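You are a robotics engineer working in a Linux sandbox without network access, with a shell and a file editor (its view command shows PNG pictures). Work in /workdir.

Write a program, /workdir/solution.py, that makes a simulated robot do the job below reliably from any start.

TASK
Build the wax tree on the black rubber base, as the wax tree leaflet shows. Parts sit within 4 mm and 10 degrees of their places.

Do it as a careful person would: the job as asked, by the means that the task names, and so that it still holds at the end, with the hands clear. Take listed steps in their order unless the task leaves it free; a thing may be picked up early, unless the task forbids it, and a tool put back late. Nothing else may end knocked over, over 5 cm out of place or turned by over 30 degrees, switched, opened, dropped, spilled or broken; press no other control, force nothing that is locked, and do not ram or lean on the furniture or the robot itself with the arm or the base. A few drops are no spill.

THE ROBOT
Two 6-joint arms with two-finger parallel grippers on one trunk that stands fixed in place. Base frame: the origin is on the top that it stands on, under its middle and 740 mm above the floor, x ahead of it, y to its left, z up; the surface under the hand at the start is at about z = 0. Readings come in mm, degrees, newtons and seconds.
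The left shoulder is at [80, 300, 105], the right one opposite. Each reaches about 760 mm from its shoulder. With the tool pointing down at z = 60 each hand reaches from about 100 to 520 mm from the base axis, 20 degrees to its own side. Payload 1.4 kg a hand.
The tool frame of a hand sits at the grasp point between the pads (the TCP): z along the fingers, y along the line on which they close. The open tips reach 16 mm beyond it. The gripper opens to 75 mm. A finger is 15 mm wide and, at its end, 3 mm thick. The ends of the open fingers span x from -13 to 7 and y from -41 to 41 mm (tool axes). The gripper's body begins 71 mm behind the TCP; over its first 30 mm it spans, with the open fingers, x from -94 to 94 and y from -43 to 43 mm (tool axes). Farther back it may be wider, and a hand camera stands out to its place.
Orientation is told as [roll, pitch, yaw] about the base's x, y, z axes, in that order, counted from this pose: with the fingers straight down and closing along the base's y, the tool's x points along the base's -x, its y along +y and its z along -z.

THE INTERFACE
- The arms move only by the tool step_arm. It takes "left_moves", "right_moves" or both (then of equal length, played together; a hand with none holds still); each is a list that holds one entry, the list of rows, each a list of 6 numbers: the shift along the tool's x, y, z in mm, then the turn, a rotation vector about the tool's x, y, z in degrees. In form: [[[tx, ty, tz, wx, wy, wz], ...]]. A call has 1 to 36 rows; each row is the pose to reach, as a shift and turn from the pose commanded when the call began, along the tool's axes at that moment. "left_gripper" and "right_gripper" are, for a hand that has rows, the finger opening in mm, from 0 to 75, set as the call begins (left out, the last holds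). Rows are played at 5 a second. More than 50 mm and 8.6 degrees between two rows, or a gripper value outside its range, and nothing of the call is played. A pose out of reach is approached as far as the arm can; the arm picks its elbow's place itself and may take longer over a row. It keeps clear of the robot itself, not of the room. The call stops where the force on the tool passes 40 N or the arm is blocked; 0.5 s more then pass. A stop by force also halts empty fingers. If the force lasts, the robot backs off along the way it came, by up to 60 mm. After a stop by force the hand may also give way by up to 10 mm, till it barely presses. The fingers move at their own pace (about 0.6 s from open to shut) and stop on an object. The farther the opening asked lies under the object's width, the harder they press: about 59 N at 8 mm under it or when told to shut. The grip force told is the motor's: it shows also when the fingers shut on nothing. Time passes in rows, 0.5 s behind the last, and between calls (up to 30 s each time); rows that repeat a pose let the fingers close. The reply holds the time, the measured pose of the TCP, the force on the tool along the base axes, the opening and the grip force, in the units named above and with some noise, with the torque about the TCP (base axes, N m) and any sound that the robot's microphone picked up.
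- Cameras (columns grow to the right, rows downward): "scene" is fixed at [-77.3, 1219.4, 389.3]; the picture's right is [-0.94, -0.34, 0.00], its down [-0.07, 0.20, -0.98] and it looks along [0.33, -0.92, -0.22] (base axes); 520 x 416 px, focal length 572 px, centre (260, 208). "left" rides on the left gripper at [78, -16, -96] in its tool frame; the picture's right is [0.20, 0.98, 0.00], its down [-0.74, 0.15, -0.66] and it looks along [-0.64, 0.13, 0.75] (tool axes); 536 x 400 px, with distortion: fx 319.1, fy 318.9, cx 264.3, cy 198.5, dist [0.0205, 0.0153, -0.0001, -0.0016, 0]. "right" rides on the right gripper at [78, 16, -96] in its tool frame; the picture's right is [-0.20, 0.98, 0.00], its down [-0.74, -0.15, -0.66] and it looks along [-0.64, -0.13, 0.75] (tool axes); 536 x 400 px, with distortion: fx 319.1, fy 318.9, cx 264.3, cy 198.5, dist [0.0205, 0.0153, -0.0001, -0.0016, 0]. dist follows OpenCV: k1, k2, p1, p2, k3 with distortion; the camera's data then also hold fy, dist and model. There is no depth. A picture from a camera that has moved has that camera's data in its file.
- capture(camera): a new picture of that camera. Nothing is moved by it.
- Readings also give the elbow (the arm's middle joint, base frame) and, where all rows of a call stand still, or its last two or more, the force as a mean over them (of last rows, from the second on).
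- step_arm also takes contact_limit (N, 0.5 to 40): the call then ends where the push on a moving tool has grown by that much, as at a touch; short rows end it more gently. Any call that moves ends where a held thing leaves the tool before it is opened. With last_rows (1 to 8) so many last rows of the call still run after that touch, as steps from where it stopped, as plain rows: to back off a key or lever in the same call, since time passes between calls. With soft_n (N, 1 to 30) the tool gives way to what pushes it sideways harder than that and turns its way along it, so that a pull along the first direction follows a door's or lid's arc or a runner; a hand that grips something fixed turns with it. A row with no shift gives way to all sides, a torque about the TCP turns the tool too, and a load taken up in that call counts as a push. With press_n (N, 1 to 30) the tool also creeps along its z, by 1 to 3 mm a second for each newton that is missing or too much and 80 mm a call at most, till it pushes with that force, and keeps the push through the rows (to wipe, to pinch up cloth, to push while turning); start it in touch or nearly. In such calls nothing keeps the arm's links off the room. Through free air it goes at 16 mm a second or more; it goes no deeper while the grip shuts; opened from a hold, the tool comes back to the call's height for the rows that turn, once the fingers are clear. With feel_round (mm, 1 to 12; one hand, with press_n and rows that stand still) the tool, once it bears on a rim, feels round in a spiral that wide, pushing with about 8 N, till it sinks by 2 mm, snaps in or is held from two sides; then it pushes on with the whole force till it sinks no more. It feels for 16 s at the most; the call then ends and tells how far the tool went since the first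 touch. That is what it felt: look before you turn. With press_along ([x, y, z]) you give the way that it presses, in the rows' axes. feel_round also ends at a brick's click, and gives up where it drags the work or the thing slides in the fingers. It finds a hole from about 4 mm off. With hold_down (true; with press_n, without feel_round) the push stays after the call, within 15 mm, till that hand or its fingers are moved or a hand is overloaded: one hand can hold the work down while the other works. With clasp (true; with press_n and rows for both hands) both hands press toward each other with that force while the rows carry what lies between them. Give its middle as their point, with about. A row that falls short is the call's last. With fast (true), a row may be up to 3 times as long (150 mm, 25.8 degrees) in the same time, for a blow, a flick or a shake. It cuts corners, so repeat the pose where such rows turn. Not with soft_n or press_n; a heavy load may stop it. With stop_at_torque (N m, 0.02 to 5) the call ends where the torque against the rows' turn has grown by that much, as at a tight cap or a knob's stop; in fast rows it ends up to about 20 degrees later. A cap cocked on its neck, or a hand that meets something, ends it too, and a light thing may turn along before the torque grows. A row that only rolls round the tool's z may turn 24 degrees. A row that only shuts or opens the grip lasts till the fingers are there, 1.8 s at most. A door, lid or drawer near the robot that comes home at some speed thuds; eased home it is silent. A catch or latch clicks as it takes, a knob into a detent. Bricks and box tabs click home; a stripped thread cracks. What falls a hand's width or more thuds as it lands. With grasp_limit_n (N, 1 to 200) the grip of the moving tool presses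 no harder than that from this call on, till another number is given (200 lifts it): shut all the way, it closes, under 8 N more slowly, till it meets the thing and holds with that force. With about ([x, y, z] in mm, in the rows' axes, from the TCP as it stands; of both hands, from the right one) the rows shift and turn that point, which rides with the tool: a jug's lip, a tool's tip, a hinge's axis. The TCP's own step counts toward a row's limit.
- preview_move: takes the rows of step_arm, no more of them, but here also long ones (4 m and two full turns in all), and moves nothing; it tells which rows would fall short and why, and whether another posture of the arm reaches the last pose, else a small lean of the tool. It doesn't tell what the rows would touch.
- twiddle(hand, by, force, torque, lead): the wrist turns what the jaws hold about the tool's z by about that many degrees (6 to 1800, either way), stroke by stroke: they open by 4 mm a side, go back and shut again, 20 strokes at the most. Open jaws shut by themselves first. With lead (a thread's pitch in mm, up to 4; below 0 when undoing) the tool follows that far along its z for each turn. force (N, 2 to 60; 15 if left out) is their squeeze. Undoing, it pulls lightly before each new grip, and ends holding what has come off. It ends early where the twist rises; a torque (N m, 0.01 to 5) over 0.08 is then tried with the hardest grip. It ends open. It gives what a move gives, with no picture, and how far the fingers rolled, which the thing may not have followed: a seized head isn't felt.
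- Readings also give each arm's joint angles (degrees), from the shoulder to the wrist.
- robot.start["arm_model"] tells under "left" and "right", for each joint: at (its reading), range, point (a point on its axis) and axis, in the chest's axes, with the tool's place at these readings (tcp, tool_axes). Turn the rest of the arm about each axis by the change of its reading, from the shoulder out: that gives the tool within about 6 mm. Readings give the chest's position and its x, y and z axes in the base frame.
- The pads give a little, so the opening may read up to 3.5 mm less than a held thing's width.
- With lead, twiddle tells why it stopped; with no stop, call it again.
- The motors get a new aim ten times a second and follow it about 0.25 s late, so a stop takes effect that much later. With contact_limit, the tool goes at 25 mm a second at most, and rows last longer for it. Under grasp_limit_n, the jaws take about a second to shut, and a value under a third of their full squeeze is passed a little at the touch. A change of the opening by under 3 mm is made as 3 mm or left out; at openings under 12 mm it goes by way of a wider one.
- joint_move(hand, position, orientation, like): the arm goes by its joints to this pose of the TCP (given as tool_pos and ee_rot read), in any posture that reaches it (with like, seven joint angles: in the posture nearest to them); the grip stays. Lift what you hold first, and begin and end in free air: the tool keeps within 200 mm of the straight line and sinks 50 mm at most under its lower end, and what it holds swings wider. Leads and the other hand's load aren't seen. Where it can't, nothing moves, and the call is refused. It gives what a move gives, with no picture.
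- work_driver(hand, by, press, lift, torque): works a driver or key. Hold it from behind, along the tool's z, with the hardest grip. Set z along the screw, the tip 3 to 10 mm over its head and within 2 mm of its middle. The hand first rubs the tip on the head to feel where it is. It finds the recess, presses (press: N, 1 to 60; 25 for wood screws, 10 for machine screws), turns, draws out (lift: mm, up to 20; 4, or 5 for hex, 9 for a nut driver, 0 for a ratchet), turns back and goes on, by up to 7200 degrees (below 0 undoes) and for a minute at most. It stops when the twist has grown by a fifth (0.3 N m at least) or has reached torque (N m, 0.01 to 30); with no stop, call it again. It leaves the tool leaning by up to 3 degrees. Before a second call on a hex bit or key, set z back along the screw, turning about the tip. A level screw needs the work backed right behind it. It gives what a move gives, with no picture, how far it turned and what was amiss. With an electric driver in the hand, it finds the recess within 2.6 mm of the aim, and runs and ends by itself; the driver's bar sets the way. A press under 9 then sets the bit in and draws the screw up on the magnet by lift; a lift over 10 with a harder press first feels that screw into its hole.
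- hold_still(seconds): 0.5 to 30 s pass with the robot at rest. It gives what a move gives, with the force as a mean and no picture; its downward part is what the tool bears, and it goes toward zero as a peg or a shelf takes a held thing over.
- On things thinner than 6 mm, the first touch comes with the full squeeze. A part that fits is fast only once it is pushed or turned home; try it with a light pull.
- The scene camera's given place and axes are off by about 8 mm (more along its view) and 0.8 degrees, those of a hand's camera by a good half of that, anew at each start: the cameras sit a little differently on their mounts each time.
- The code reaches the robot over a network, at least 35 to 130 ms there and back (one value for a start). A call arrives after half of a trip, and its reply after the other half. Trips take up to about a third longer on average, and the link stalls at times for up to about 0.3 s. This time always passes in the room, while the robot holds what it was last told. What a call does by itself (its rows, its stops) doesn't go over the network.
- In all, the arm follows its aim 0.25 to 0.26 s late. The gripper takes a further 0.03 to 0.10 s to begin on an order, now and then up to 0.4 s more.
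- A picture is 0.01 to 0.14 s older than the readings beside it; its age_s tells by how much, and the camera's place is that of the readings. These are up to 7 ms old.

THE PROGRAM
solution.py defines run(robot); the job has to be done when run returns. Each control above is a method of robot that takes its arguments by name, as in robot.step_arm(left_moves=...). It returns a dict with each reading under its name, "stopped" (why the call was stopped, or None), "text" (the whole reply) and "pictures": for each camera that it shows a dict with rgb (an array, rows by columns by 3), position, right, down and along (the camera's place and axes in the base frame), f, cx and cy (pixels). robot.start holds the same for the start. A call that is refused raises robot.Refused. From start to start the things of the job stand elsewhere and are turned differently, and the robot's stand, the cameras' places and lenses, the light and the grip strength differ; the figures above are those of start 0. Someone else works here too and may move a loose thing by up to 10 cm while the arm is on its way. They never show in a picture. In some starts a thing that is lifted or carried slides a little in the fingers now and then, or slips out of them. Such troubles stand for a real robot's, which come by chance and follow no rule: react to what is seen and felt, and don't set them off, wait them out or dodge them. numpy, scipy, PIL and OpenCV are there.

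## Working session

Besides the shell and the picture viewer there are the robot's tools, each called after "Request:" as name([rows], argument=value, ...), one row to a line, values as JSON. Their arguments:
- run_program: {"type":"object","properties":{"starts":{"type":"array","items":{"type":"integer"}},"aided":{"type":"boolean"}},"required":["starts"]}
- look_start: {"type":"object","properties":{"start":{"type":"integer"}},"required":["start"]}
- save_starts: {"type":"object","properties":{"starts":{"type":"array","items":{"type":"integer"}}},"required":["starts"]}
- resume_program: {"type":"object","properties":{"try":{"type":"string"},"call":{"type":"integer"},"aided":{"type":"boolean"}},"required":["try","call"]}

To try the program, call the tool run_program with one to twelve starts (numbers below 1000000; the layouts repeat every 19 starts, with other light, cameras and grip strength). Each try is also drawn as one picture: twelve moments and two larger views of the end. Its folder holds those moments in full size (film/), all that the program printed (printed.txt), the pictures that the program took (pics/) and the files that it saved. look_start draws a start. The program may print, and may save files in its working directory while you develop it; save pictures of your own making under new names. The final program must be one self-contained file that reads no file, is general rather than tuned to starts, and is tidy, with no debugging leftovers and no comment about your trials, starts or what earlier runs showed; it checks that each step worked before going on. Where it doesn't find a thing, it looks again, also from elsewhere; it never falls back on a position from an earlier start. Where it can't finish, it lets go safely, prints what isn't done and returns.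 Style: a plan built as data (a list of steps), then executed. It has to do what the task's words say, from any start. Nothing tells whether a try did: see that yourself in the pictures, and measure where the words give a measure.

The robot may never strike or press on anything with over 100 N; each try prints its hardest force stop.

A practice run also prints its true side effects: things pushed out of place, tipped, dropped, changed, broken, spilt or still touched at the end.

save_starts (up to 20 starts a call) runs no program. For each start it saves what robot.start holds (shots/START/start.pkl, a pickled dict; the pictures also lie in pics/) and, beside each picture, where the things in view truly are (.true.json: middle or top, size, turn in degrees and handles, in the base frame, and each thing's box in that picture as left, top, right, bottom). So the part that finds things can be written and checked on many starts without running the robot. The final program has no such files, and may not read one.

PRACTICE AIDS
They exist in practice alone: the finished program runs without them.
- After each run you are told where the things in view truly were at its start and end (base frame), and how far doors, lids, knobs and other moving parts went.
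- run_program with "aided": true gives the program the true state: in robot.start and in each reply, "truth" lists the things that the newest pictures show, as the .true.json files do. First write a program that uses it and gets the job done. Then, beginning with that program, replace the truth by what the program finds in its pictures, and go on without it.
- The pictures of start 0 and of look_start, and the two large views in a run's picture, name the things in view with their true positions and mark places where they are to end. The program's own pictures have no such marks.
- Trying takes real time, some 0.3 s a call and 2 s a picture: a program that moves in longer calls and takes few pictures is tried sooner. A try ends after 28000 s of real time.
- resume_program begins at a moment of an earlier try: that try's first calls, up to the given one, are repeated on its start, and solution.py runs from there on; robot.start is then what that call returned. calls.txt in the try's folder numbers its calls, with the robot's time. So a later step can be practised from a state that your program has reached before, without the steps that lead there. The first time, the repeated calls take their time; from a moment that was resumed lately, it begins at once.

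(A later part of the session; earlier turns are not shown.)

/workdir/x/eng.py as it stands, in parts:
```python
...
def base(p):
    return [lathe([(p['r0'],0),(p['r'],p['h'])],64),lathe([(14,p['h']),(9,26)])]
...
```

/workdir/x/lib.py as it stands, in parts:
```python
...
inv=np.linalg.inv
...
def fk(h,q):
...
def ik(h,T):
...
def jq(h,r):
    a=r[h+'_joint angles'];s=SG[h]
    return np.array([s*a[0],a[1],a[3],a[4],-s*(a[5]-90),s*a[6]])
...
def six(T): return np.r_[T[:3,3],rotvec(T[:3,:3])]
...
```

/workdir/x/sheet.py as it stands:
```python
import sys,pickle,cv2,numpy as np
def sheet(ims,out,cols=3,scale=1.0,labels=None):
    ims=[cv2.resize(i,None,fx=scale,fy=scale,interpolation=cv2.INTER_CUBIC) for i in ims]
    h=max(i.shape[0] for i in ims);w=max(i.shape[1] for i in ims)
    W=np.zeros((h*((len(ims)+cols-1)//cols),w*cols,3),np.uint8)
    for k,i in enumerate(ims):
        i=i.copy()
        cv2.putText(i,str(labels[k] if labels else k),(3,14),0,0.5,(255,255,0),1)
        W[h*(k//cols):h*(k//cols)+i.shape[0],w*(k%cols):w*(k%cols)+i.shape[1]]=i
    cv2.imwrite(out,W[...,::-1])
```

```bash
cd /workdir/x && cat > k.py <<'E'
from lib import *
rows=[]
for f in ['005_start19','006_start19']:
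  L=pickle.load(open(f'../runs/{f}/log.pkl','rb'))
  for l in L:
        h=l['h'];r=l['read'];q=jq(h,r);F=fk(h,q);J=np.array([six(inv(F)@fk(h,q+.01*e))/.01 for e in np.eye(6)]).T
        J=np.r_[F[:3,:3]@J[:3]*1e-3*57.3,F[:3,:3]@J[3:]]
        rows.append((J,np.radians(ik(h,l['cmd'])-q),np.r_[r[h+'_contact_force'],r[h+'_moment']],q))
for J,d,w,q in rows[:12]: print(np.degrees(d),w,J.T@w)
for sc in(1,.5,.3,.1):
 for lam in(0,.01,.03,.05,.1):
    W=np.diag([1,1,1,sc,sc,sc])
    A=np.array([-W@np.linalg.solve(W@J@J.T@W+lam**2*np.eye(6),W@J)*d for J,d,w,q in rows]);b=np.array([w for J,d,w,q in rows])
    K=np.linalg.lstsq(A[:,:3].reshape(-1,6),b[:,:3].ravel(),rcond=None)[0]
    K2=np.linalg.lstsq(A[:,3:].reshape(-1,6),b[:,3:].ravel(),rcond=None)[0]
    print(sc,lam,K,(A@K-b).std(0)[:3],K2,(A@K2-b).std(0)[3:],b.std(0))
E
python3 k.py
```

```text
[ 0.36  0.66 -0.97 -0.87 -0.57  0.49] [-2.5   0.   -0.3   0.07  0.08  0.04] [ 0.15  0.17  0.77  0.67  0.16 -0.02]
[ 0.29 -0.91  0.79 -0.86 -0.76  0.7 ] [ 1.8  -0.2   0.9   0.03  0.04  0.  ] [-0.14 -0.26 -0.76 -0.44 -0.05  0.01]
[-0.34  1.05 -1.21  0.86  0.4  -0.7 ] [-3.7   0.6  -1.2  -0.03 -0.02 -0.03] [0.27 0.39 1.15 0.83 0.18 0.19]
[-0.45 -1.02  0.92 -0.93  0.85  0.86] [ 1.2   0.    1.1  -0.04  0.05  0.01] [-0.01 -0.3  -0.65 -0.32 -0.02 -0.05]
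[ 0.3   0.75 -0.81  0.55 -0.55 -0.59] [-2.5  -0.7  -1.    0.02 -0.02 -0.01] [-0.14  0.28  0.84  0.6   0.05  0.12]
[-0.56 -0.96  0.94 -0.79 -0.71  0.57] [2.1  1.3  0.5  0.07 0.02 0.02] [ 0.34 -0.08 -0.63 -0.45  0.29  0.04]
[-0.47 -0.88 -0.05  0.68  0.71 -0.92] [ 1.4   0.9   0.5  -0.03 -0.01 -0.03] [ 0.23 -0.12 -0.47 -0.32  0.14  0.  ]
[ 0.49  0.85 -1.16  0.82 -0.89  0.79] [-1.4  -0.8  -1.2   0.05  0.01  0.02] [-0.16  0.23  0.61  0.22  0.12  0.01]
[-0.23 -1.1  -1.05 -0.71  0.44  0.84] [ 0.7   0.5  -2.   -0.02  0.03  0.03] [ 0.16  0.42  0.22 -0.26  0.04  0.02]
[ 0.64 -1.15  1.16 -1.01  0.61 -0.69] [ 1.1  -1.    0.8  -0.04  0.07 -0.02] [-0.21 -0.1  -0.44 -0.22 -0.21 -0.03]
[ 0.34  1.08 -1.14  0.72 -0.69  0.67] [-3.5  -2.6  -0.9   0.08 -0.04  0.03] [-0.37  0.21  1.01  0.92 -0.05 -0.06]
[-0.57 -1.56  0.59 -0.7   0.85 -0.76] [ 2.6   0.7   1.4  -0.04 -0.01 -0.01] [-0.09 -0.53 -0.91 -0.6  -0.03 -0.05]
1 0 [16.25 16.19 10.71  0.02  3.85  0.75] [1.   0.96 0.86] [-0.95 -0.17 -0.47  2.21  1.65  1.72] [0.03 0.02 0.02] [2.19 1.58 1.36 0.04 0.04 0.03]
1 0.01 [16.33 16.34 11.23  0.12  3.94  0.79] [0.98 0.95 0.84] [-0.94 -0.18 -0.45  2.22  1.64  1.73] [0.03 0.02 0.02] [2.19 1.58 1.36 0.04 0.04 0.03]
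1 0.03 [16.98 17.47 14.61  0.75  4.52  1.04] [0.84 0.85 0.71] [-0.89 -0.21 -0.37  2.27  1.64  1.77] [0.03 0.02 0.02] [2.19 1.58 1.36 0.04 0.04 0.03]
1 0.05 [18.13 19.33 18.89  1.61  5.2   1.34] [0.73 0.76 0.61] [-0.81 -0.24 -0.29  2.37  1.64  1.85] [0.03 0.02 0.02] [2.19 1.58 1.36 0.04 0.04 0.03]
1 0.1 [22.44 24.76 29.74  4.26  6.55  1.93] [0.74 0.71 0.64] [-0.64 -0.26 -0.22  2.82  1.69  2.12] [0.03 0.02 0.02] [2.19 1.58 1.36 0.04 0.04 0.03]
0.5 0 [16.25 16.19 10.71  0.02  3.85  0.75] [1.   0.96 0.86] [-0.95 -0.17 -0.47  2.21  1.65  1.72] [0.03 0.02 0.02] [2.19 1.58 1.36 0.04 0.04 0.03]
0.5 0.01 [16.35 16.37 11.3   0.16  3.96  0.8 ] [0.98 0.94 0.83] [-0.94 -0.18 -0.45  2.22  1.65  1.73] [0.03 0.02 0.02] [2.19 1.58 1.36 0.04 0.04 0.03]
0.5 0.03 [17.09 17.69 15.    1.    4.61  1.1 ] [0.83 0.84 0.69] [-0.89 -0.22 -0.36  2.29  1.65  1.79] [0.03 0.02 0.02] [2.19 1.58 1.36 0.04 0.04 0.03]
0.5 0.05 [18.37 19.75 19.54  2.05  5.34  1.43] [0.72 0.74 0.6 ] [-0.81 -0.25 -0.27  2.43  1.67  1.88] [0.03 0.02 0.02] [2.19 1.58 1.36 0.04 0.04 0.03]
0.5 0.1 [23.22 25.28 31.38  5.07  6.38  2.1 ] [0.75 0.72 0.66] [-0.7  -0.28 -0.24  3.06  1.79  2.23] [0.03 0.02 0.02] [2.19 1.58 1.36 0.04 0.04 0.03]
0.3 0 [16.25 16.19 10.71  0.02  3.85  0.75] [1.   0.96 0.86] [-0.95 -0.17 -0.47  2.21  1.65  1.72] [0.03 0.02 0.02] [2.19 1.58 1.36 0.04 0.04 0.03]
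0.3 0.01 [16.38 16.44 11.46  0.25  4.    0.82] [0.97 0.94 0.82] [-0.94 -0.18 -0.45  2.22  1.65  1.73] [0.03 0.02 0.02] [2.19 1.58 1.36 0.04 0.04 0.03]
0.3 0.03 [17.32 18.17 15.86  1.51  4.81  1.22] [0.8  0.82 0.66] [-0.88 -0.23 -0.33  2.35  1.67  1.82] [0.03 0.02 0.02] [2.19 1.58 1.36 0.04 0.04 0.03]
0.3 0.05 [18.92 20.56 20.97  2.89  5.54  1.63] [0.71 0.73 0.59] [-0.81 -0.25 -0.25  2.58  1.73  1.96] [0.03 0.02 0.02] [2.19 1.58 1.36 0.04 0.04 0.03]
0.3 0.1 [24.79 25.89 35.1   6.4   4.92  2.43] [0.76 0.74 0.7 ] [-0.84 -0.3  -0.27  3.6   2.03  2.48] [0.03 0.02 0.02] [2.19 1.58 1.36 0.04 0.04 0.03]
0.1 0 [16.25 16.19 10.71  0.02  3.85  0.75] [1.   0.96 0.86] [-0.95 -0.17 -0.47  2.21  1.65  1.72] [0.03 0.02 0.02] [2.19 1.58 1.36 0.04 0.04 0.03]
0.1 0.01 [16.74 17.25 13.2   1.21  4.41  1.06] [0.89 0.89 0.74] [-0.93 -0.21 -0.39  2.3   1.68  1.78] [0.03 0.02 0.02] [2.19 1.58 1.36 0.04 0.04 0.03]
0.1 0.03 [19.75 21.34 22.96  4.51  4.86  2.1 ] [0.7  0.72 0.61] [-0.85 -0.27 -0.2   2.98  1.93  2.17] [0.03 0.02 0.02] [2.19 1.58 1.36 0.04 0.04 0.03]
0.1 0.05 [23.07 22.93 33.69  6.33  0.71  2.5 ] [0.75 0.75 0.71] [-0.97 -0.31 -0.2   4.25  2.46  2.79] [0.03 0.02 0.02] [2.19 1.58 1.36 0.04 0.04 0.03]
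0.1 0.1 [28.13 21.05 59.47  6.09 -1.6   1.78] [0.91 0.83 0.8 ] [-2.58 -0.67 -0.53  9.83  4.96  5.05] [0.03 0.02 0.02] [2.19 1.58 1.36 0.04 0.04 0.03]
```

```bash
cd /workdir && mkdir -p dev && cat > src/a_geometry.py <<'E'
"""Builds the wax tree on the rubber base.

The arms are soft and their readings are off by degrees, so all is done by eye: the outlines of the parts are fitted in
the hand cameras' pictures, one Kalman filter holds the parts' poses and the arms' errors, and a hand is nudged until the
part that it holds is seen to be in place. Lengths are in mm, angles in degrees.
"""
import itertools
from collections import namedtuple

import cv2
import numpy as np
from scipy.linalg import block_diag
from scipy.spatial import ConvexHull
from scipy.spatial.transform import Rotation


class Trouble(Exception):
    """A step did not work out."""


# ---------------------------------------------------------------- geometry

X, Y, Z = np.eye(3)
RAD = np.pi / 180
norm, inv = np.linalg.norm, np.linalg.inv


def unit(v):
    return v / np.maximum(norm(v, axis=-1, keepdims=True), 1e-9)


def wrap(angle, period=360):
    return (angle + period / 2) % period - period / 2


def heading(v):
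    return np.arctan2(v[..., 1], v[..., 0]) / RAD


def shift(v):
    T = np.eye(4)
    T[:3, 3] = v
    return T


def turn(v):
    T = np.eye(4)
    T[:3, :3] = cv2.Rodrigues(np.asarray(v, float) * RAD)[0]
    return T


def motion(six):
    """The pose for a shift and a rotation vector."""
    T = turn(six[3:])
    T[:3, 3] = six[:3]
    return T


def six_of(T):
    return np.concatenate([T[..., :3, 3], Rotation.from_matrix(T[..., :3, :3]).as_rotvec() / RAD], axis=-1)


def carry(T, points):
    """Points moved by a pose, or by each pose of a stack."""
    if T.ndim == 2:
        return points @ T[:3, :3].T + T[:3, 3]
    return points @ T[:, :3, :3].transpose(0, 2, 1) + T[:, None, :3, 3]


def adjoint(T):
    """Takes a small motion told in the frame T into the frame that T is told in."""
    R, (x, y, z) = T[:3, :3], T[:3, 3]
    A = np.zeros((6, 6))
    A[:3, :3] = A[3:, 3:] = R
    A[:3, 3:] = np.array([[0, -z, y], [z, 0, -x], [-y, x, 0]]) @ R * RAD
    return A


def lean(T):
    """Angle between a pose's z and the z of its frame."""
    return np.arccos(np.clip(T[..., 2, 2], -1, 1)) / RAD


def variance(sigmas):
    return np.diag(np.square(sigmas, dtype=float))


def level_variance(T, sigmas):
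    """The covariance in the axes of T for deviations that are told along the table's axes."""
    back = block_diag(T[:3, :3].T, T[:3, :3].T)
    return back @ variance(sigmas) @ back.T


def grid(*axes):
    return np.array(list(itertools.product(*axes)), float)
E
cat > src/b_shapes.py <<'E'
# ---------------------------------------------------------------- solids

class Shape:
    """A solid made of convex pieces, each given by its corners."""

    def __init__(self, pieces):
        self.points = np.vstack(pieces)
        bounds = np.cumsum([0] + [len(piece) for piece in pieces])
        self.pieces = [slice(a, b) for a, b in zip(bounds, bounds[1:])]
        planes, ends, sides = [], [], []
        for piece in self.pieces:
            hull = ConvexHull(self.points[piece])
            normals = hull.equations[:, :3]
            face, other = np.repeat(np.arange(len(normals)), 3), hull.neighbors.ravel()
            crease = (face < other) & ((normals[face] * normals[other]).sum(1) < 1 - 1e-7)
            ends.append(hull.simplices[:, [[1, 2], [0, 2], [0, 1]]].reshape(-1, 2)[crease] + piece.start)
            sides.append(np.stack([normals[face[crease]], normals[other[crease]]], 1))
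            planes.append(np.unique(hull.equations.round(5), axis=0))
        self.ends, self.sides = np.vstack(ends), np.vstack(sides)
        self.planes = np.vstack(planes).astype(np.float32)
        self.first_planes = np.cumsum([0] + [len(p) for p in planes[:-1]])
        self.middle = (self.points.min(0) + self.points.max(0)) / 2
        self.radius = norm(self.points - self.middle, axis=1).max()

    def hit(self, eye, rays):
        """How far each ray goes from the eye till it meets the solid."""
        reach = np.full(len(rays), np.inf)
        to = self.middle - eye
        near = to @ to - (rays @ to) ** 2 < self.radius ** 2
        if near.any():
            rate = self.planes[:, :3] @ rays[near].T.astype(np.float32)
            rate[rate == 0] = 1e-9
            t = -(self.planes @ np.r_[eye, 1]).astype(np.float32)[:, None] / rate
            enter = np.maximum.reduceat(np.where(rate < 0, t, 0), self.first_planes)
            leave = np.minimum.reduceat(np.where(rate > 0, t, np.inf), self.first_planes)
            reach[near] = np.where(enter < leave, enter, np.inf).min(0)
        return reach

    def outline(self, eye, step):
        """Points on the pieces' outlines, `step` radians apart as the eye sees them, and their outward normals."""
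        a, b = self.points[self.ends[:, 0]], self.points[self.ends[:, 1]]
        on = (self.sides * (a - eye)[:, None]).sum(2).prod(1) < 0
        a, b = a[on], b[on]
        across = np.cross(unit(a - eye), unit(b - eye))
        outward = unit(across) * np.sign((across * self.sides[on].sum(1)).sum(1))[:, None]
        length = norm(across, axis=1)
        total = np.cumsum(length)
        at = np.arange(step / 2, length.sum() - 1e-9, step)
        i = np.searchsorted(total, at)
        share = ((total[i] - at) / length[i])[:, None]
        return a[i] * share + b[i] * (1 - share), outward[i]

    def distance(self, points):
        """A lower bound of each point's distance from the solid."""
        beyond = self.planes[:, :3] @ points.T.astype(np.float32) + self.planes[:, 3:]
        return np.min([piece.max(0) for piece in np.split(beyond, self.first_planes[1:])], axis=0)


def lathe(profile, sides=20):
    angles = np.arange(sides) * 2 * np.pi / sides
    widen = 1 + (np.pi / sides) ** 2 / 6
    return np.array([[widen * r * np.cos(a), widen * r * np.sin(a), z] for r, z in profile for a in angles])


def slab(polygon, half):
    return np.array([[x, y, z] for x, z in polygon for y in (-half, half)])


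def bevelled(outer, inner, half, bevel):
    return np.vstack([slab(outer, half - bevel), slab(inner, half)])


def arc(radius, height, angles):
    return np.c_[radius * np.sin(np.radians(angles)), height - radius * np.cos(np.radians(angles))]


def band(outer, inner, half, bevel):
    inset = unit(outer - inner) * bevel
    pairs = [slice(i, i + 2) for i in range(len(outer) - 1)]
    return [bevelled(np.r_[outer[p], inner[p]], np.r_[(outer - inset)[p], (inner + inset)[p]], half, bevel) for p in pairs]


# ---------------------------------------------------------------- the kit
# A part's frame has its origin at the part's lower end and its z upward along the tree; flat parts lie in its x-z plane.

Kind = namedtuple('Kind', 'colour shape balls period foot lying grips depth')
Grip = namedtuple('Grip', 'height width headings cost')
Kind.__doc__ = """balls: spheres that wrap it; period: the turn after which it looks the same (0: round); foot: its height
where it is kept; lying: its tilts and rolls when it has fallen over; depth: how far it slides into or onto its seat."""

SPOKES = [turn(72 * k * Z) for k in range(5)]
CUP_CIRCLE = 31
ALL_ROUND = range(0, 360, 12)


def peg(top):
    return lathe([(5, top - 12), (5, top - 1.5), (3.7, top)])


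def stem(top):
    return lathe([(1.5, 0), (2.05, 0.7), (2.05, top)], 12)


def wheel_pieces():
    cup = lathe([(5, 0), (5, 12.4)], 16) + CUP_CIRCLE * Y
    spoke = carry(turn(-90 * X), lathe([(2.75, 7), (2.75, 28)], 12)) + 3 * Z
    return [lathe([(9.5, 0), (9.5, 46)], 28), peg(57)] + [carry(T, piece) for T in SPOKES for piece in (cup, spoke)]


def ring_pieces():
    angles = np.linspace(0, 360, 21)
    head = bevelled(grid((-5.56, 5.56), (34.94, 37.56)), grid((-5.15, 5.15), (35.35, 37.15)), 4.18, 0.41)
    return [stem(15.8), head] + band(arc(11.05, 25.84, angles), arc(8.73, 25.84, angles), 3.02, 0.69)


def crescent_pieces():
    span = np.linspace(-1, 1, 13)
    return [stem(15.7)] + band(arc(11.51, 26.2, 110.9 * span), arc(7.49, 27.56, 102.5 * span), 2.91, 0.31)


def drop_pieces():
    side = [(6.79, 18.4), (8.6, 24.52), (7.15, 27.83)]
    polygon = np.array([(0, 14.17), (0, 37.74)] + side + [(-x, z) for x, z in side])
    return [stem(16.2), bevelled(polygon, polygon - 0.5 * unit(polygon - [0, 24]), 2.93, 0.5)]


def star_pieces():
    rays = [slab(np.r_[arc(16.6, 30.1, [a]), arc(7.5, 30.1, [a - 36, a + 36, a + 180])], 2.9) for a in range(180, 540, 72)]
    return [lathe([(9.5, 0), (9.5, 15.2)], 28), lathe([(4, 14), (4, 30)], 12)] + rays


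def pattern(colour, pieces, ball, face_height, widest_height, width):
    grips = [Grip(face_height, 6, (0, 180), 0), Grip(widest_height, width, (90, 270), 8)]
    return Kind(colour, Shape(pieces), np.array([ball, (0, 0, 3, 3), (0, 0, 10, 4)], float), 180, 5, [(90, 0)], grips, 9)


KINDS = {
    'base': Kind('black', Shape([lathe([(55.2, 0), (55.2, 18)], 64), lathe([(14, 17), (9, 26)])]),
                 np.array([(0, 0, 10, 17)] + [(x, y, 7, 13) for x, y in arc(45, 0, range(0, 360, 24))]), 0, 0, [], [], 0),
    'button': Kind('red', Shape([lathe([(3.8, 0), (4.95, 1.4), (4.95, 19)]), lathe([(9.5, 18), (9.5, 30)], 28), peg(41)]),
                   np.array([(0, 0, 6, 6.5), (0, 0, 24, 11), (0, 0, 36, 6)]), 0, 0, [(90, 0)],
                   [Grip(25, 19, ALL_ROUND, 0)], 18),
    'wheel': Kind('red', Shape(wheel_pieces()),
                  np.array([(0, 0, z, 10.5) for z in (9, 19, 29, 40)] + [(0, 0, 52, 6)]
                           + [(*carry(T, CUP_CIRCLE * Y + 6 * Z), 7.5) for T in SPOKES]), 72, 0, [(120, 0)],
                  [Grip(34, 19, ALL_ROUND, 0)], 11),
    'star': Kind('pink', Shape(star_pieces()), np.array([(0, 0, 8, 11), (0, 0, 30, 16.5)]), 180, 0, [(90, 0), (97, 35), (97, -35)],
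                 [Grip(29, 7, (0, 180), 0), Grip(9, 19, (90, 270), 12)], 11),
    'ring': pattern('blue', ring_pieces(), (0, 0, 26, 12), 28, 25.8, 22),
    'crescent': pattern('green', crescent_pieces(), (0, 0, 23, 12), 21.5, 26, 23),
    'drop': pattern('yellow', drop_pieces(), (0, 0, 26, 11.5), 25, 24.5, 17),
}
E
cat > src/c_kinematics.py <<'E'
# ---------------------------------------------------------------- the arms' build
# Joints, from the foot out: swing, shoulder, elbow, wrist pitch, wrist side, roll.

FEET = {'left': (60, 300, 0), 'right': (60, -300, 0)}
LOWEST, HIGHEST = np.array([-145, -85, 8, -88, -88, -118]), np.array([145, 115, 173, 88, 88, 118])
FRICTION = np.array([0.45, 1.1, 1.0, 0.85, 0.68, 0.78])  # degrees by which a moving joint trails its aim
STIFFNESS = np.array([80, 80, 80, 10, 10, 10]) * RAD  # N m for a degree
FINGERS_DOWN = np.diag([-1.0, 1, -1, 1])
PINCH = np.array([-1, 0, 9])  # the point between the pads that holds a part


def finger(side):
    """A finger with its pad at y = 0, from sections of (front z, back x, back z, inner and outer y at front and back)."""
    sections = [(14.79, -5.99, 14.79, -0.36, 2.92, -0.36, 3.07), (-11.83, -30.14, -11.83, 0.91, 7.63, 0.91, 7.36),
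                (-52.33, -82.61, -69.66, 2.84, 24.46, 3.67, 32.03), (-55, -80, -60, 2.97, 25.4, 3.2, 12)]
    corners = [[(6.4, a, z), (6.4, b, z), (x, c, back), (x, d, back)] for z, x, back, a, b, c, d in sections]
    return Shape([np.array(a + b) * [1, side, 1] for a, b in zip(corners, corners[1:])])


FINGERS = {side: finger(side) for side in (-1, 1)}
PALM = Shape([grid((-94, 9), (-56, 56), (-58, -100))])
HAND = Shape([PALM.points, grid((60, 104), (-30, 30), (-84, -122)), grid((-120, 0), (-40, 40), (-100, -200))])


def forward(joints):
    """The tool's pose in the frame of the foot, and the places of shoulder, elbow and the two wrist joints."""
    swing, shoulder, elbow, pitch, side, roll = np.moveaxis(np.radians(joints), -1, 0)[..., None]
    out, across = np.cos(swing) * X + np.sin(swing) * Y, np.cos(swing) * Y - np.sin(swing) * X

    def way(angle):
        return np.sin(angle) * out + np.cos(angle) * Z

    wrist, level = way(shoulder + elbow + pitch), way(shoulder + elbow + pitch + np.pi / 2)
    links = [105.05 * Z + 20 * out, 264 * way(shoulder), 252.24 * way(shoulder + elbow - 13.76 * RAD), 74 * wrist]
    knots = np.cumsum(np.stack(links, -2), -2)
    z, sideways = np.cos(side) * wrist + np.sin(side) * across, np.cos(side) * across - np.sin(side) * wrist
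    x, y = np.cos(roll) * level + np.sin(roll) * sideways, np.cos(roll) * sideways - np.sin(roll) * level
    T = np.zeros(x.shape[:-1] + (4, 4))
    T[..., :3, :] = np.stack([x, y, z, knots[..., 3, :] + 44 * x + 166.3 * z], -1)
    T[..., 3, 3] = 1
    return T, knots


def inverse(T):
    """The joints for tool poses in the frame of the foot; for a pose too far away the elbow is outside its range."""
    x, z = T[..., :3, 0], T[..., :3, 2]
    centre = T[..., :3, 3] - 44 * x - 166.3 * z - 105.05 * Z
    out = unit(centre * [1, 1, 0])
    across = np.cross(Z, out)
    slope = np.arctan2((z * out).sum(-1), z[..., 2]) % (2 * np.pi)
    level = np.cos(slope)[..., None] * out - np.sin(slope)[..., None] * Z
    roll = np.arctan2((x * np.cross(z, level)).sum(-1), (x * level).sum(-1))
    far, high = (centre * out).sum(-1) - 74 * np.sin(slope) - 20, centre[..., 2] - 74 * np.cos(slope)
    cosine = (far ** 2 + high ** 2 - 264 ** 2 - 252.24 ** 2) / (2 * 264 * 252.24)
    bend = np.arccos(np.clip(cosine, -1, 1))
    shoulder = np.arctan2(far, high) - np.arctan2(252.24 * np.sin(bend), 264 + 252.24 * cosine)
    elbow = np.where(cosine < 0.97, bend + 13.76 * RAD, 0)
    side = np.arcsin(np.clip((z * across).sum(-1), -1, 1))
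    return np.stack([heading(out) * RAD, shoulder, elbow, slope - shoulder - elbow, side, roll], -1) / RAD


def leeway(joints):
    """How far the joints are from the nearest end of a range."""
    return np.minimum(joints - LOWEST, HIGHEST - joints).min(-1)


def jacobian(joints):
    """The tool's motion in its own axes for a degree of each joint."""
    T = forward(joints + 0.01 * np.eye(7, 6, -1))[0]
    return six_of(inv(T[0]) @ T[1:]).T / 0.01


def weight_torque(joints):
    T, knots = forward(joints + 0.01 * np.eye(7, 6, -1))
    energy = 9.81e-3 * (knots[..., 2] @ [0.7, 1.2, 0.725, 0.625] + 0.75 * T[:, 2] @ [-40, 0, -95, 1])
    return (energy[1:] - energy[0]) / (0.01 * RAD)


def raised(joints, height, point=PINCH):
    """The joints after shoulder and elbow alone have lifted a point of the tool straight up."""
    joints = np.array(joints)
    goal = carry(forward(joints)[0], point) + height * Z
    for _ in range(4):
        here, *moved = carry(forward(joints + 0.01 * np.eye(3, 6) * [0, 1, 1, 0, 0, 0])[0], point[None])[:, 0]
        joints[1:3] += np.linalg.lstsq((moved - here).T / 0.01, goal - here, rcond=0.03)[0]
    return joints


def grasp_pose(height, yaw, tilt):
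    """The tool's pose when it pinches an upright axis at a height; a positive tilt lowers the camera."""
    return shift(height * Z) @ turn(yaw * Z) @ turn(-tilt * Y) @ FINGERS_DOWN @ shift(-PINCH)
E
cat > src/d_belief.py <<'E'
# ---------------------------------------------------------------- what is believed

class Belief:
    """An extended Kalman filter; each frame owns some rows of its covariance."""

    def __init__(self):
        self.frames = []
        self.spread = np.zeros((0, 0))

    def add(self, frame, spread):
        frame.rows = len(self.spread) + np.arange(len(spread))
        self.frames.append(frame)
        self.spread = block_diag(self.spread, spread)

    def remove(self, frame):
        self.frames.remove(frame)
        self.spread = np.delete(np.delete(self.spread, frame.rows, 0), frame.rows, 1)
        for other in self.frames:
            if other.rows[0] > frame.rows[0]:
                other.rows = other.rows - len(frame.rows)

    def measure(self, sensitivity, surprise, noise):
        shared = sensitivity @ self.spread
        gain = np.linalg.solve(shared @ sensitivity.T + noise, shared).T
        self.spread -= gain @ shared
        self.spread = (self.spread + self.spread.T) / 2
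        step = gain @ surprise
        for frame in self.frames:
            frame.correct(step[frame.rows])


class Frame:
    """An uncertain pose that rides on another frame, or on the table if it has no parent."""

    def __init__(self, belief, parent, pose, spread):
        self.belief, self.parent, self.pose = belief, parent, pose
        self.effect = np.eye(6)
        belief.add(self, spread)

    def correct(self, step):
        self.pose = self.pose @ motion(step)

    def place(self):
        return self.parent.place() @ self.pose if self.parent else self.pose

    def sensitivity(self):
        """How this frame moves, in its own axes, with each unknown of the filter."""
        if self.parent:
            rates = adjoint(inv(self.pose)) @ self.parent.sensitivity()
        else:
            rates = np.zeros((6, len(self.belief.spread)))
        rates[:, self.rows] += self.effect
        return rates

    def seen_from(self, other):
        """This frame's pose in another one, and that pose's sensitivity."""
        if other is None:
            return self.place(), self.sensitivity()
        pose = inv(other.place()) @ self.place()
        return pose, self.sensitivity() - adjoint(inv(pose)) @ other.sensitivity()

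    def loosen(self, spread):
        self.belief.spread[np.ix_(self.rows, self.rows)] += spread

    def attach(self, parent):
        self.pose, rates = self.seen_from(parent)
        self.parent = parent
        spread = self.belief.spread
        spread[self.rows] = rates @ spread
        spread[:, self.rows] = spread @ rates.T


class Tool(Frame):
    """The tool's true pose. A joint is off by a fixed angle, by its give and its play under load, and by chance."""

    CHANCE = np.array([0.12, 0.07, 0.07, 0.09, 0.09, 0.1])

    def __init__(self, belief, foot):
        sigmas = np.r_[2, 1, 1, 2.5, 2.5, 4, [0.02] * 3, [0.05] * 3, [0.1] * 6, self.CHANCE]
        super().__init__(belief, foot, np.eye(4), variance(sigmas))
        self.errors = np.outer([0, -0.05, -0.08, 0], np.ones(6))
        self.joints, self.causes = np.zeros(6), np.ones((4, 6))

    def offset(self):
        return (self.errors * self.causes).sum(0)

    def correct(self, step):
        self.errors += step.reshape(4, 6)
        self.pose = forward(self.joints + self.offset())[0]

    def follow(self, joints, aim):
        """Takes the joints' readings after a move."""
        load = weight_torque(joints) / STIFFNESS + aim - joints
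        self.joints, self.causes[1], self.causes[2] = joints, load, np.tanh(load / 0.3)
        self.errors[3] = 0
        chance, spread = self.rows[18:], self.belief.spread
        spread[chance] = 0
        spread[:, chance] = 0
        self.loosen(variance(np.r_[[0.015] * 6, [0] * 12, self.CHANCE]))
        self.pose = forward(joints + self.offset())[0]
        self.effect = np.tile(jacobian(joints + self.offset()), 4) * self.causes.ravel()


class Thing(Frame):
    """A part of the kit. It lies loose, rides on a tool, or sits on another thing."""

    def __init__(self, belief, name, pose, spread):
        super().__init__(belief, None, pose, spread)
        self.name = name
        self.eyes = []  # places, well apart, from which it was seen
        self.misses = 0  # pictures in a row that should have shown it and did not

    @property
    def kind(self):
        return KINDS[self.name]

    def middle(self):
        return carry(self.place(), self.kind.shape.middle)

    def balls(self):
        return np.c_[carry(self.place(), self.kind.balls[:, :3]), self.kind.balls[:, 3]]
E
cat > src/e_picture.py <<'E'
# ---------------------------------------------------------------- pictures

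HUES = {'red': (0, 12, 0.48), 'pink': (333, 14, 0.3), 'yellow': (50, 10, 0.5), 'green': (125, 30, 0.33),
        'blue': (220, 18, 0.42)}  # middle, half width, least saturation

Solid = namedtuple('Solid', 'colour shape pose')
Fit = namedtuple('Fit', 'pose information pull share count')


class Lens:
    def __init__(self, data):
        self.focal = np.array([data['f'], data.get('fy', data['f'])])
        self.centre = np.array([data['cx'], data['cy']]) - 0.4
        self.distortion = np.array(data.get('dist', np.zeros(5)), float)
        self.size = np.array(data['rgb'].shape[1::-1])

    def pixels(self, points):
        x, y = np.moveaxis(points[..., :2] / np.maximum(points[..., 2:], 1), -1, 0)
        k1, k2, p1, p2, k3 = self.distortion
        r = np.minimum(x * x + y * y, 1.5)
        swell = 1 + r * (k1 + r * (k2 + r * k3)) + np.clip(2 * p1 * y + 2 * p2 * x, -0.02, 0.02)
        return np.stack([x * swell + p2 * r, y * swell + p1 * r], -1) * self.focal + self.centre

    def ray(self, pixel):
        ray = Z.copy()
        for _ in range(4):
            ray[:2] += (pixel - self.pixels(ray)) / self.focal
        return ray

    def shows(self, pixels, margin):
        return ((pixels > margin) & (pixels < self.size - 1 - margin)).all(-1)

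    def paint(self, solids):
        canvas = np.zeros(self.size[::-1], np.uint8)
        for _, shape, pose in solids:
            points = carry(pose, shape.points)
            corners = (8 * self.pixels(points)).astype(np.int32)
            for piece in shape.pieces:
                if points[piece, 2].min() > 15:
                    cv2.fillConvexPoly(canvas, cv2.convexHull(corners[piece]), 1, shift=3)
        return canvas


def grown(mask, pixels):
    return cv2.dilate(mask, cv2.getStructuringElement(cv2.MORPH_ELLIPSE, (2 * pixels + 1,) * 2))


def sample(image, pixels):
    return cv2.remap(image, pixels.astype(np.float32), None, cv2.INTER_LINEAR, borderMode=cv2.BORDER_REPLICATE)


class Picture(Lens):
    """A picture in which solids, posed in the camera's frame, are fitted by their outlines."""

    def __init__(self, data):
        super().__init__(data)
        self.rgb = data['rgb'].astype(np.float32)
        hue, saturation, value = cv2.split(cv2.cvtColor(cv2.GaussianBlur(self.rgb, (0, 0), 0.7), cv2.COLOR_RGB2HSV))
        chroma = saturation * value
        masks = {colour: (np.abs(wrap(hue - middle)) < width) & (saturation > least) & (chroma > 16)
                 for colour, (middle, width, least) in HUES.items()}
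        masks['black'] = (value < 0.42 * np.percentile(value, 70)) & (chroma < 16)
        self.masks = {colour: mask.astype(np.float32) for colour, mask in masks.items()}

    def contour(self, solid, others):
        """The points of a solid's outline, in its own frame, that stand out clearly, and their normals."""
        colour, shape, pose = solid
        points, normals = shape.outline(inv(pose)[:3, 3], (2 + shape.radius / 50) / self.focal[0])
        seen = carry(pose, points)
        keep = np.flatnonzero((seen[:, 2] > 25) & self.shows(self.pixels(seen), 5))
        for other in [solid] + others:
            sight, outward = unit(seen[keep]), normals[keep] @ pose[:3, :3].T / self.focal[0]
            rays = unit(np.vstack([sight + pixels * outward for pixels in (0.3, 2.5, -2)]))
            eye = inv(other.pose)
            reach = other.shape.hit(eye[:3, 3], rays @ eye[:3, :3].T).reshape(3, -1)
            hidden = (reach < norm(seen[keep], axis=1)).any(0) & (other is not solid)
            blends = np.isfinite(reach[:2]).any(0) & (other.colour == colour)
            keep = keep[~hidden & ~blends]
        return points[keep], normals[keep]

    def project(self, pose, points, normals):
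        """Pixels and normals of outline points, and how far each moves along its normal as the solid moves."""
        seen = carry(pose, points)
        pixels = self.pixels(seen)
        outward = unit(self.pixels(seen + 0.1 * normals @ pose[:3, :3].T) - pixels)
        scaled = outward * self.focal
        slope = np.c_[scaled, -(scaled * seen[:, :2]).sum(1) / seen[:, 2]] / seen[:, 2:] @ pose[:3, :3]
        return pixels, outward, np.c_[slope, np.cross(points, slope) * RAD]

    def edges(self, colour, pixels, outward, reach):
        """How far along each normal the colour ends, and whether it does so within reach."""
        def profile(image, start, steps):
            return sample(image, pixels[:, None] + outward[:, None] * (start[:, None] + steps)[..., None])

        steps = np.arange(-reach - 1.5, reach + 2)
        middles, start = steps[:-1] + 0.5, np.zeros(len(pixels))
        if colour == 'black':
            rise = np.diff(np.sqrt(profile(self.rgb, start, steps).mean(2)), axis=1)
        else:
            inside = profile(self.masks[colour], start, steps) > 0.5
            rise = (inside[:, :-1] & ~inside[:, 1:]) * (reach + 3 - np.abs(middles))
        offset, found = middles[rise.argmax(1)], rise.max(1) > 0.6
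        steps = np.arange(-2.5, 2.6, 0.5)
        for _ in range(2):
            colours = profile(self.rgb, offset, steps)
            if colour != 'black':
                colours -= 0.8 * colours.mean(2, keepdims=True)
            contrast = colours[:, 0] - colours[:, -1]
            fall = np.maximum(((colours[:, :-2] - colours[:, 2:]) * unit(contrast)[:, None]).sum(2), 0) ** 3 + 1e-6
            offset = offset + fall @ steps[1:-1] / fall.sum(1)
        return offset + (0.45 if colour == 'black' else 0.2), found & (norm(contrast, axis=1) > 12)

    def search(self, solid, points, normals, spread):
        """The pose, among those that the covariance allows, at which the outline best encloses the colour."""
        pixels, outward, rates = self.project(solid.pose, points, normals)
        drift = np.stack([self.pixels(carry(solid.pose @ motion(step), points)) - pixels for step in np.eye(6)])
        few = slice(None, None, 1 + len(points) // 90)
        root = np.linalg.cholesky(spread)
        doubt = norm(rates @ root, axis=1).mean()
        draws = np.random.default_rng(0).normal(size=(1200, 6))
        draws[0] = 0
        best = np.zeros(6)
        for scale, count in (1.4, 1200), (0.5, 500), (0.2, 300):
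            blur = np.clip(doubt * scale / 6, 0.8, 4)
            mask = cv2.GaussianBlur(self.masks[solid.colour], (0, 0), blur)
            tried = best + scale * draws[:count]
            moved = pixels[few] + np.tensordot(tried @ root.T, drift[:, few], 1)
            step = (1 + blur) * outward[few]
            score = (sample(mask, moved - step) - sample(mask, moved + step)).mean(1)
            best = tried[np.argmax(score - 0.004 * (tried ** 2).sum(1))]
        return solid.pose @ motion(root @ best)

    def fit(self, solid, spread, others, search=False):
        """Fits a solid whose pose is known up to a covariance. Gives None if too little of it is in view."""
        spread = spread + 1e-6 * np.eye(6)
        prior, pose = inv(spread), solid.pose
        points, normals = self.contour(solid, others)
        if search and len(points) >= 14:
            pose = self.search(solid, points, normals, spread)
        traced = solid.pose
        for reach in (5, 4, 3, 2, 2) if search else (4, 3, 2):
            if np.abs(six_of(inv(traced) @ pose)).max() > 2:
                traced = pose
                points, normals = self.contour(solid._replace(pose=pose), others)
            if len(points) < 14:
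                return None
            pixels, outward, rates = self.project(pose, points, normals)
            offset, found = self.edges(solid.colour, pixels, outward, reach)
            weight = found / (1 + (offset / (0.12 * reach ** 2)) ** 2) / 0.5 ** 2
            rates, gone = np.c_[rates, np.ones(len(rates))], six_of(inv(solid.pose) @ pose)
            table = (rates.T * weight) @ np.c_[rates, offset + rates[:, :6] @ gone]
            table = table[:6] - np.outer(table[:6, 6], table[6]) / (table[6, 6] + 0.15 ** -2)  # edges share a bias
            information, pull = table[:, :6], table[:, 7]
            step = np.linalg.solve(information + prior, pull)
            pose = solid.pose @ motion(step)
        share = np.mean(found & (np.abs(offset - rates[:, :6] @ (step - gone)) < 1))
        return Fit(pose, information, pull, share, len(points))

    def match(self, solid, evidence, box):
        """Slides a solid's silhouette over a box of the picture. Gives the best score, up to 1, and that shift."""
        silhouette = self.paint([solid])
        x, y, width, height = cv2.boundingRect(silhouette)
        left, top, box_width, box_height, area = box
        if not 0.35 * area < cv2.countNonZero(silhouette) < 2.5 * area:
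            return 0, np.zeros(2)
        inside = np.pad(silhouette[y:y + height, x:x + width], 4)
        rim = grown(inside, 4) - grown(inside, 1)
        kernel = (inside / inside.sum() - rim / rim.sum()).astype(np.float32)
        size = np.maximum([box_width, box_height], [width, height]) + np.abs([box_width - width, box_height - height]) + 16
        corner = np.array([left + box_width // 2, top + box_height // 2]) - size // 2
        window = cv2.warpAffine(evidence, np.c_[np.eye(2), -corner], tuple(size.tolist()))
        _, score, _, at = cv2.minMaxLoc(cv2.matchTemplate(window, kernel, cv2.TM_CCORR))
        return score, corner + at + 4 - (x, y)
E
python3 - <<'E'
import pickle,json,glob
V,TT,PAR,INT=pickle.load(open('/workdir/x/ba.pkl','rb')) if 0 else (0,0,0,0)
import numpy as np
for s in range(19):
    th={}
    for f in glob.glob(f'/workdir/shots/{s}/pics/*.true.json'):
        for t in json.load(open(f))['things']: th[(t['name'],tuple(t['centre']))]=t
    print(s,'; '.join(f"{t['name'].split()[-1]} {t['centre'][0]:.0f},{t['centre'][1]:.0f}"+(f" {t['size']} {t['yaw']} {t['tilt']}" if t['name'].split()[-1] not in('base','wheel','button') or t['tilt']>5 else '') for t in th.values() if 'pattern' not in t['name']))
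E
```

```text
0 base 385,41; button 147,178; wheel 281,267; wheel 416,433; wheel 419,335
1 base 365,10; button 408,95; wheel 198,305; wheel 154,172; wheel 327,329
2 base 375,365; button 103,146; wheel 120,492; wheel 295,592; wheel 416,628
3 base 374,-38; button 156,-22; wheel 168,272; wheel 371,263; wheel 535,275; bar 350,-374 [231.0, 28.0, 18.0] 0.0 0; bar 350,-430 [231.0, 28.0, 18.0] 0.0 0; bar 350,-486 [231.0, 28.0, 18.0] 0.0 0; leaflet 599,-83 [420.0, 193.0, 265.0] -88.0 0
4 base 373,230; button 322,585; wheel 32,469; wheel 312,513; wheel 449,561; hook 238,-330 [12.0, 35.0, 66.0] -90.0 3
5 base 339,-26; button 128,-169; wheel 152,191; wheel 285,278; wheel 489,296
6 base 356,237; button 228,587; wheel 128,481; wheel 345,567; wheel 476,535
7 base 290,70; wheel 215,347; wheel 400,88; wheel 476,370
8 base 377,256; button 214,349; wheel 358,563; wheel 140,556; wheel 497,541
9 base 349,256; button 271,239 [19.0, 19.0, 41.0] -104.0 90; wheel 137,475; wheel 250,499; wheel 413,585
10 base 424,-14; button 128,-64; wheel 215,311; wheel 176,154; wheel 304,30
11 base 334,-17; button 122,-23; wheel 100,132; wheel 281,264; wheel 407,283
12 base 343,-28; button 463,-49; wheel 80,148; wheel 323,281; wheel 580,247
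13 base 349,88; button 191,-34; wheel 140,201; wheel 232,328; wheel 384,316
14 base 392,84; button 443,400; wheel 219,320; wheel 345,308; wheel 511,370
15 base 361,-64; button 180,-46; wheel 169,235; wheel 362,285; wheel 521,291
16 base 337,183; button 427,229; wheel 276,382; wheel 97,451; wheel 438,407
17 base 339,-37; button 147,-43; wheel 251,301; wheel 444,302
18 base 381,-15; button 220,-135; wheel 382,280; wheel 550,281
```

```bash
cd /workdir && cat > dev/build.sh <<'E'
#!/bin/sh
cd /workdir; python3 - <<'P'
import glob
open('dev/wax.py','w').write('\n\n\n'.join(open(f).read().strip('\n') for f in sorted(glob.glob('src/*.py')))+'\n')
P
E
chmod +x dev/build.sh; dev/build.sh; cd dev; cat > t.py <<'E'
from wax import *
np.set_printoptions(precision=2,suppress=True,linewidth=200)
import sys;sys.path.insert(0,'../x');import lib
q=np.array([20,30,80,40,-20,50.]);print(np.abs(shift(FEET['left'])@forward(q)[0]-lib.fk('left',q)).max(),inverse(forward(q)[0]),weight_torque(q),raised(q,30))
B=[(385,41),(365,10),(375,365),(374,-38),(373,230),(339,-26),(290,70),(424,-14),(392,84),(361,-64),(337,183)]
for b in B:
  out=[]
  for h in('left','right'):
    for z in(42+28,88+21,134+25):
        G=np.array([[shift([*b,0])@grasp_pose(z,y,t) for t in range(-10,61,5)] for y in range(0,360,3)])
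        ok=leeway(inverse(inv(shift(FEET[h]))@G))>5
        t=np.where(ok.any(1),np.where(ok[:,2:].any(1),ok[:,2:].argmax(1)*5,0),99).reshape(2,-1).min(0)
        out.append(f'{h[0]}{z}: {3*(t<99).sum():3d} t{t.min():2d}')
  print(b,' | '.join(out))
E
python3 t.py
```

```text
2.7755575615628914e-16 [ 20.  30.  80.  40. -20.  50.] [  0.   -10.17  -5.9   -0.73  -0.14   0.01] [ 20.    26.29  80.21  40.   -20.    50.  ]
(385, 41) l70: 180 t 0 | l109: 174 t 0 | l159: 147 t15 | r70: 168 t 0 | r109: 150 t 0 | r159: 144 t20
(365, 10) l70: 180 t 0 | l109: 168 t 0 | l159: 144 t15 | r70: 180 t 0 | r109: 159 t 0 | r159: 144 t20
(375, 365) l70: 180 t 0 | l109: 180 t 0 | l159: 153 t 0 | r70:   0 t99 | r109:   0 t99 | r159:   0 t99
(374, -38) l70: 174 t 0 | l109: 153 t 0 | l159: 144 t20 | r70: 180 t 0 | r109: 180 t 0 | r159: 147 t15
(373, 230) l70: 180 t 0 | l109: 180 t 0 | l159: 153 t 0 | r70: 111 t40 | r109: 102 t45 | r159:  87 t50
(339, -26) l70: 180 t 0 | l109: 162 t 0 | l159: 144 t15 | r70: 180 t 0 | r109: 180 t 0 | r159: 147 t 0
(290, 70) l70: 180 t 0 | l109: 180 t 0 | l159: 153 t 0 | r70: 180 t 0 | r109: 159 t 0 | r159: 144 t20
(424, -14) l70: 162 t 0 | l109: 150 t15 | l159: 141 t25 | r70: 174 t 0 | r109: 153 t 0 | r159: 144 t20
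(392, 84) l70: 180 t 0 | l109: 180 t 0 | l159: 147 t15 | r70: 150 t 0 | r109: 144 t20 | r159: 138 t30
(361, -64) l70: 165 t 0 | l109: 153 t 0 | l159: 141 t20 | r70: 180 t 0 | r109: 180 t 0 | r159: 150 t 0
(337, 183) l70: 180 t 0 | l109: 180 t 0 | l159: 156 t 0 | r70: 135 t30 | r109: 129 t30 | r159: 117 t40
```

```bash
cd /workdir/x && python3 -c "
import pickle,cv2
from sheet import sheet
ims=[];lab=[]
for s in (2,4,8,16):
    d=pickle.load(open(f'../shots/{s}/start.pkl','rb'));ims+=[cv2.resize(d['pictures']['scene']['rgb'][50:330,100:460],(536,400),interpolation=cv2.INTER_CUBIC),d['pictures']['right']['rgb'][::-1,::-1].copy()];lab+=[s,s]
sheet(ims,'../v/a.png',4,.9,lab)
for s in range(19):
    d=pickle.load(open(f'../shots/{s}/start.pkl','rb'));print(s,d['left_tool_pos'],d['left_ee_rot'],d['right_tool_pos'],d['right_ee_rot'])
"
```

```text
0 [397.8, 293.0, 112.5] [-0.7, 0.6, 0.3] [397.7, -293.7, 120.8] [0.7, 1.2, -0.5]
1 [397.6, 293.6, 112.4] [-0.7, 0.6, 0.5] [398.5, -292.4, 120.5] [0.9, 1.1, -0.4]
2 [187.1, 630.6, 110.8] [0.3, 0.4, 1.1] [306.5, -294.4, 124.1] [0.7, 0.7, -0.4]
3 [397.2, 293.1, 115.7] [-0.8, 0.8, 0.4] [398.2, -293.4, 122.1] [0.6, 0.8, -0.2]
4 [398.2, 293.2, 115.5] [-0.9, 0.5, 0.6] [305.5, -293.8, 123.8] [0.9, 1.1, -0.4]
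5 [397.7, 292.6, 116.4] [-0.8, 0.7, 0.3] [398.7, -293.2, 120.5] [0.9, 1.2, -0.4]
6 [398.4, 293.1, 118.0] [-0.8, 0.6, 0.3] [306.6, -294.0, 129.5] [0.8, -0.7, -0.3]
7 [396.7, 293.1, 113.0] [-0.9, 0.8, 0.4] [397.9, -292.5, 121.1] [0.8, 1.2, -0.4]
8 [397.8, 292.9, 116.8] [-0.9, 0.6, 0.3] [306.7, -294.2, 124.3] [0.7, 0.6, -0.2]
9 [397.5, 293.3, 115.6] [-0.7, 0.6, 0.3] [306.5, -294.9, 123.8] [0.8, 0.8, 0.3]
10 [397.6, 292.3, 111.6] [-1.0, 0.6, 0.4] [399.0, -293.1, 120.4] [1.0, 1.0, -0.6]
11 [398.1, 293.1, 112.1] [-0.8, 0.5, 0.2] [397.8, -294.4, 120.5] [1.0, 1.2, 1.1]
12 [397.6, 292.8, 112.9] [-0.9, 0.5, 0.3] [398.6, -292.9, 121.1] [0.8, 1.1, -0.4]
13 [397.4, 293.4, 112.6] [-0.7, 0.7, 0.5] [397.8, -293.2, 121.2] [1.0, 1.2, -0.5]
14 [397.7, 293.4, 113.2] [-0.8, 0.5, 0.3] [397.1, -293.0, 120.8] [0.8, 1.4, -0.4]
15 [397.6, 292.6, 117.7] [-0.9, 0.7, 0.3] [399.0, -293.7, 120.8] [0.6, 0.9, -0.3]
16 [396.7, 293.4, 113.0] [-0.6, 0.8, 0.4] [388.3, -219.6, 121.2] [0.5, 1.2, 0.5]
17 [397.6, 293.7, 112.1] [-0.7, 0.6, 0.4] [397.6, -294.1, 120.9] [0.6, 1.2, -0.4]
18 [398.7, 293.0, 112.1] [-0.8, 0.4, 0.1] [397.8, -293.9, 120.4] [0.8, 1.3, -0.4]
```

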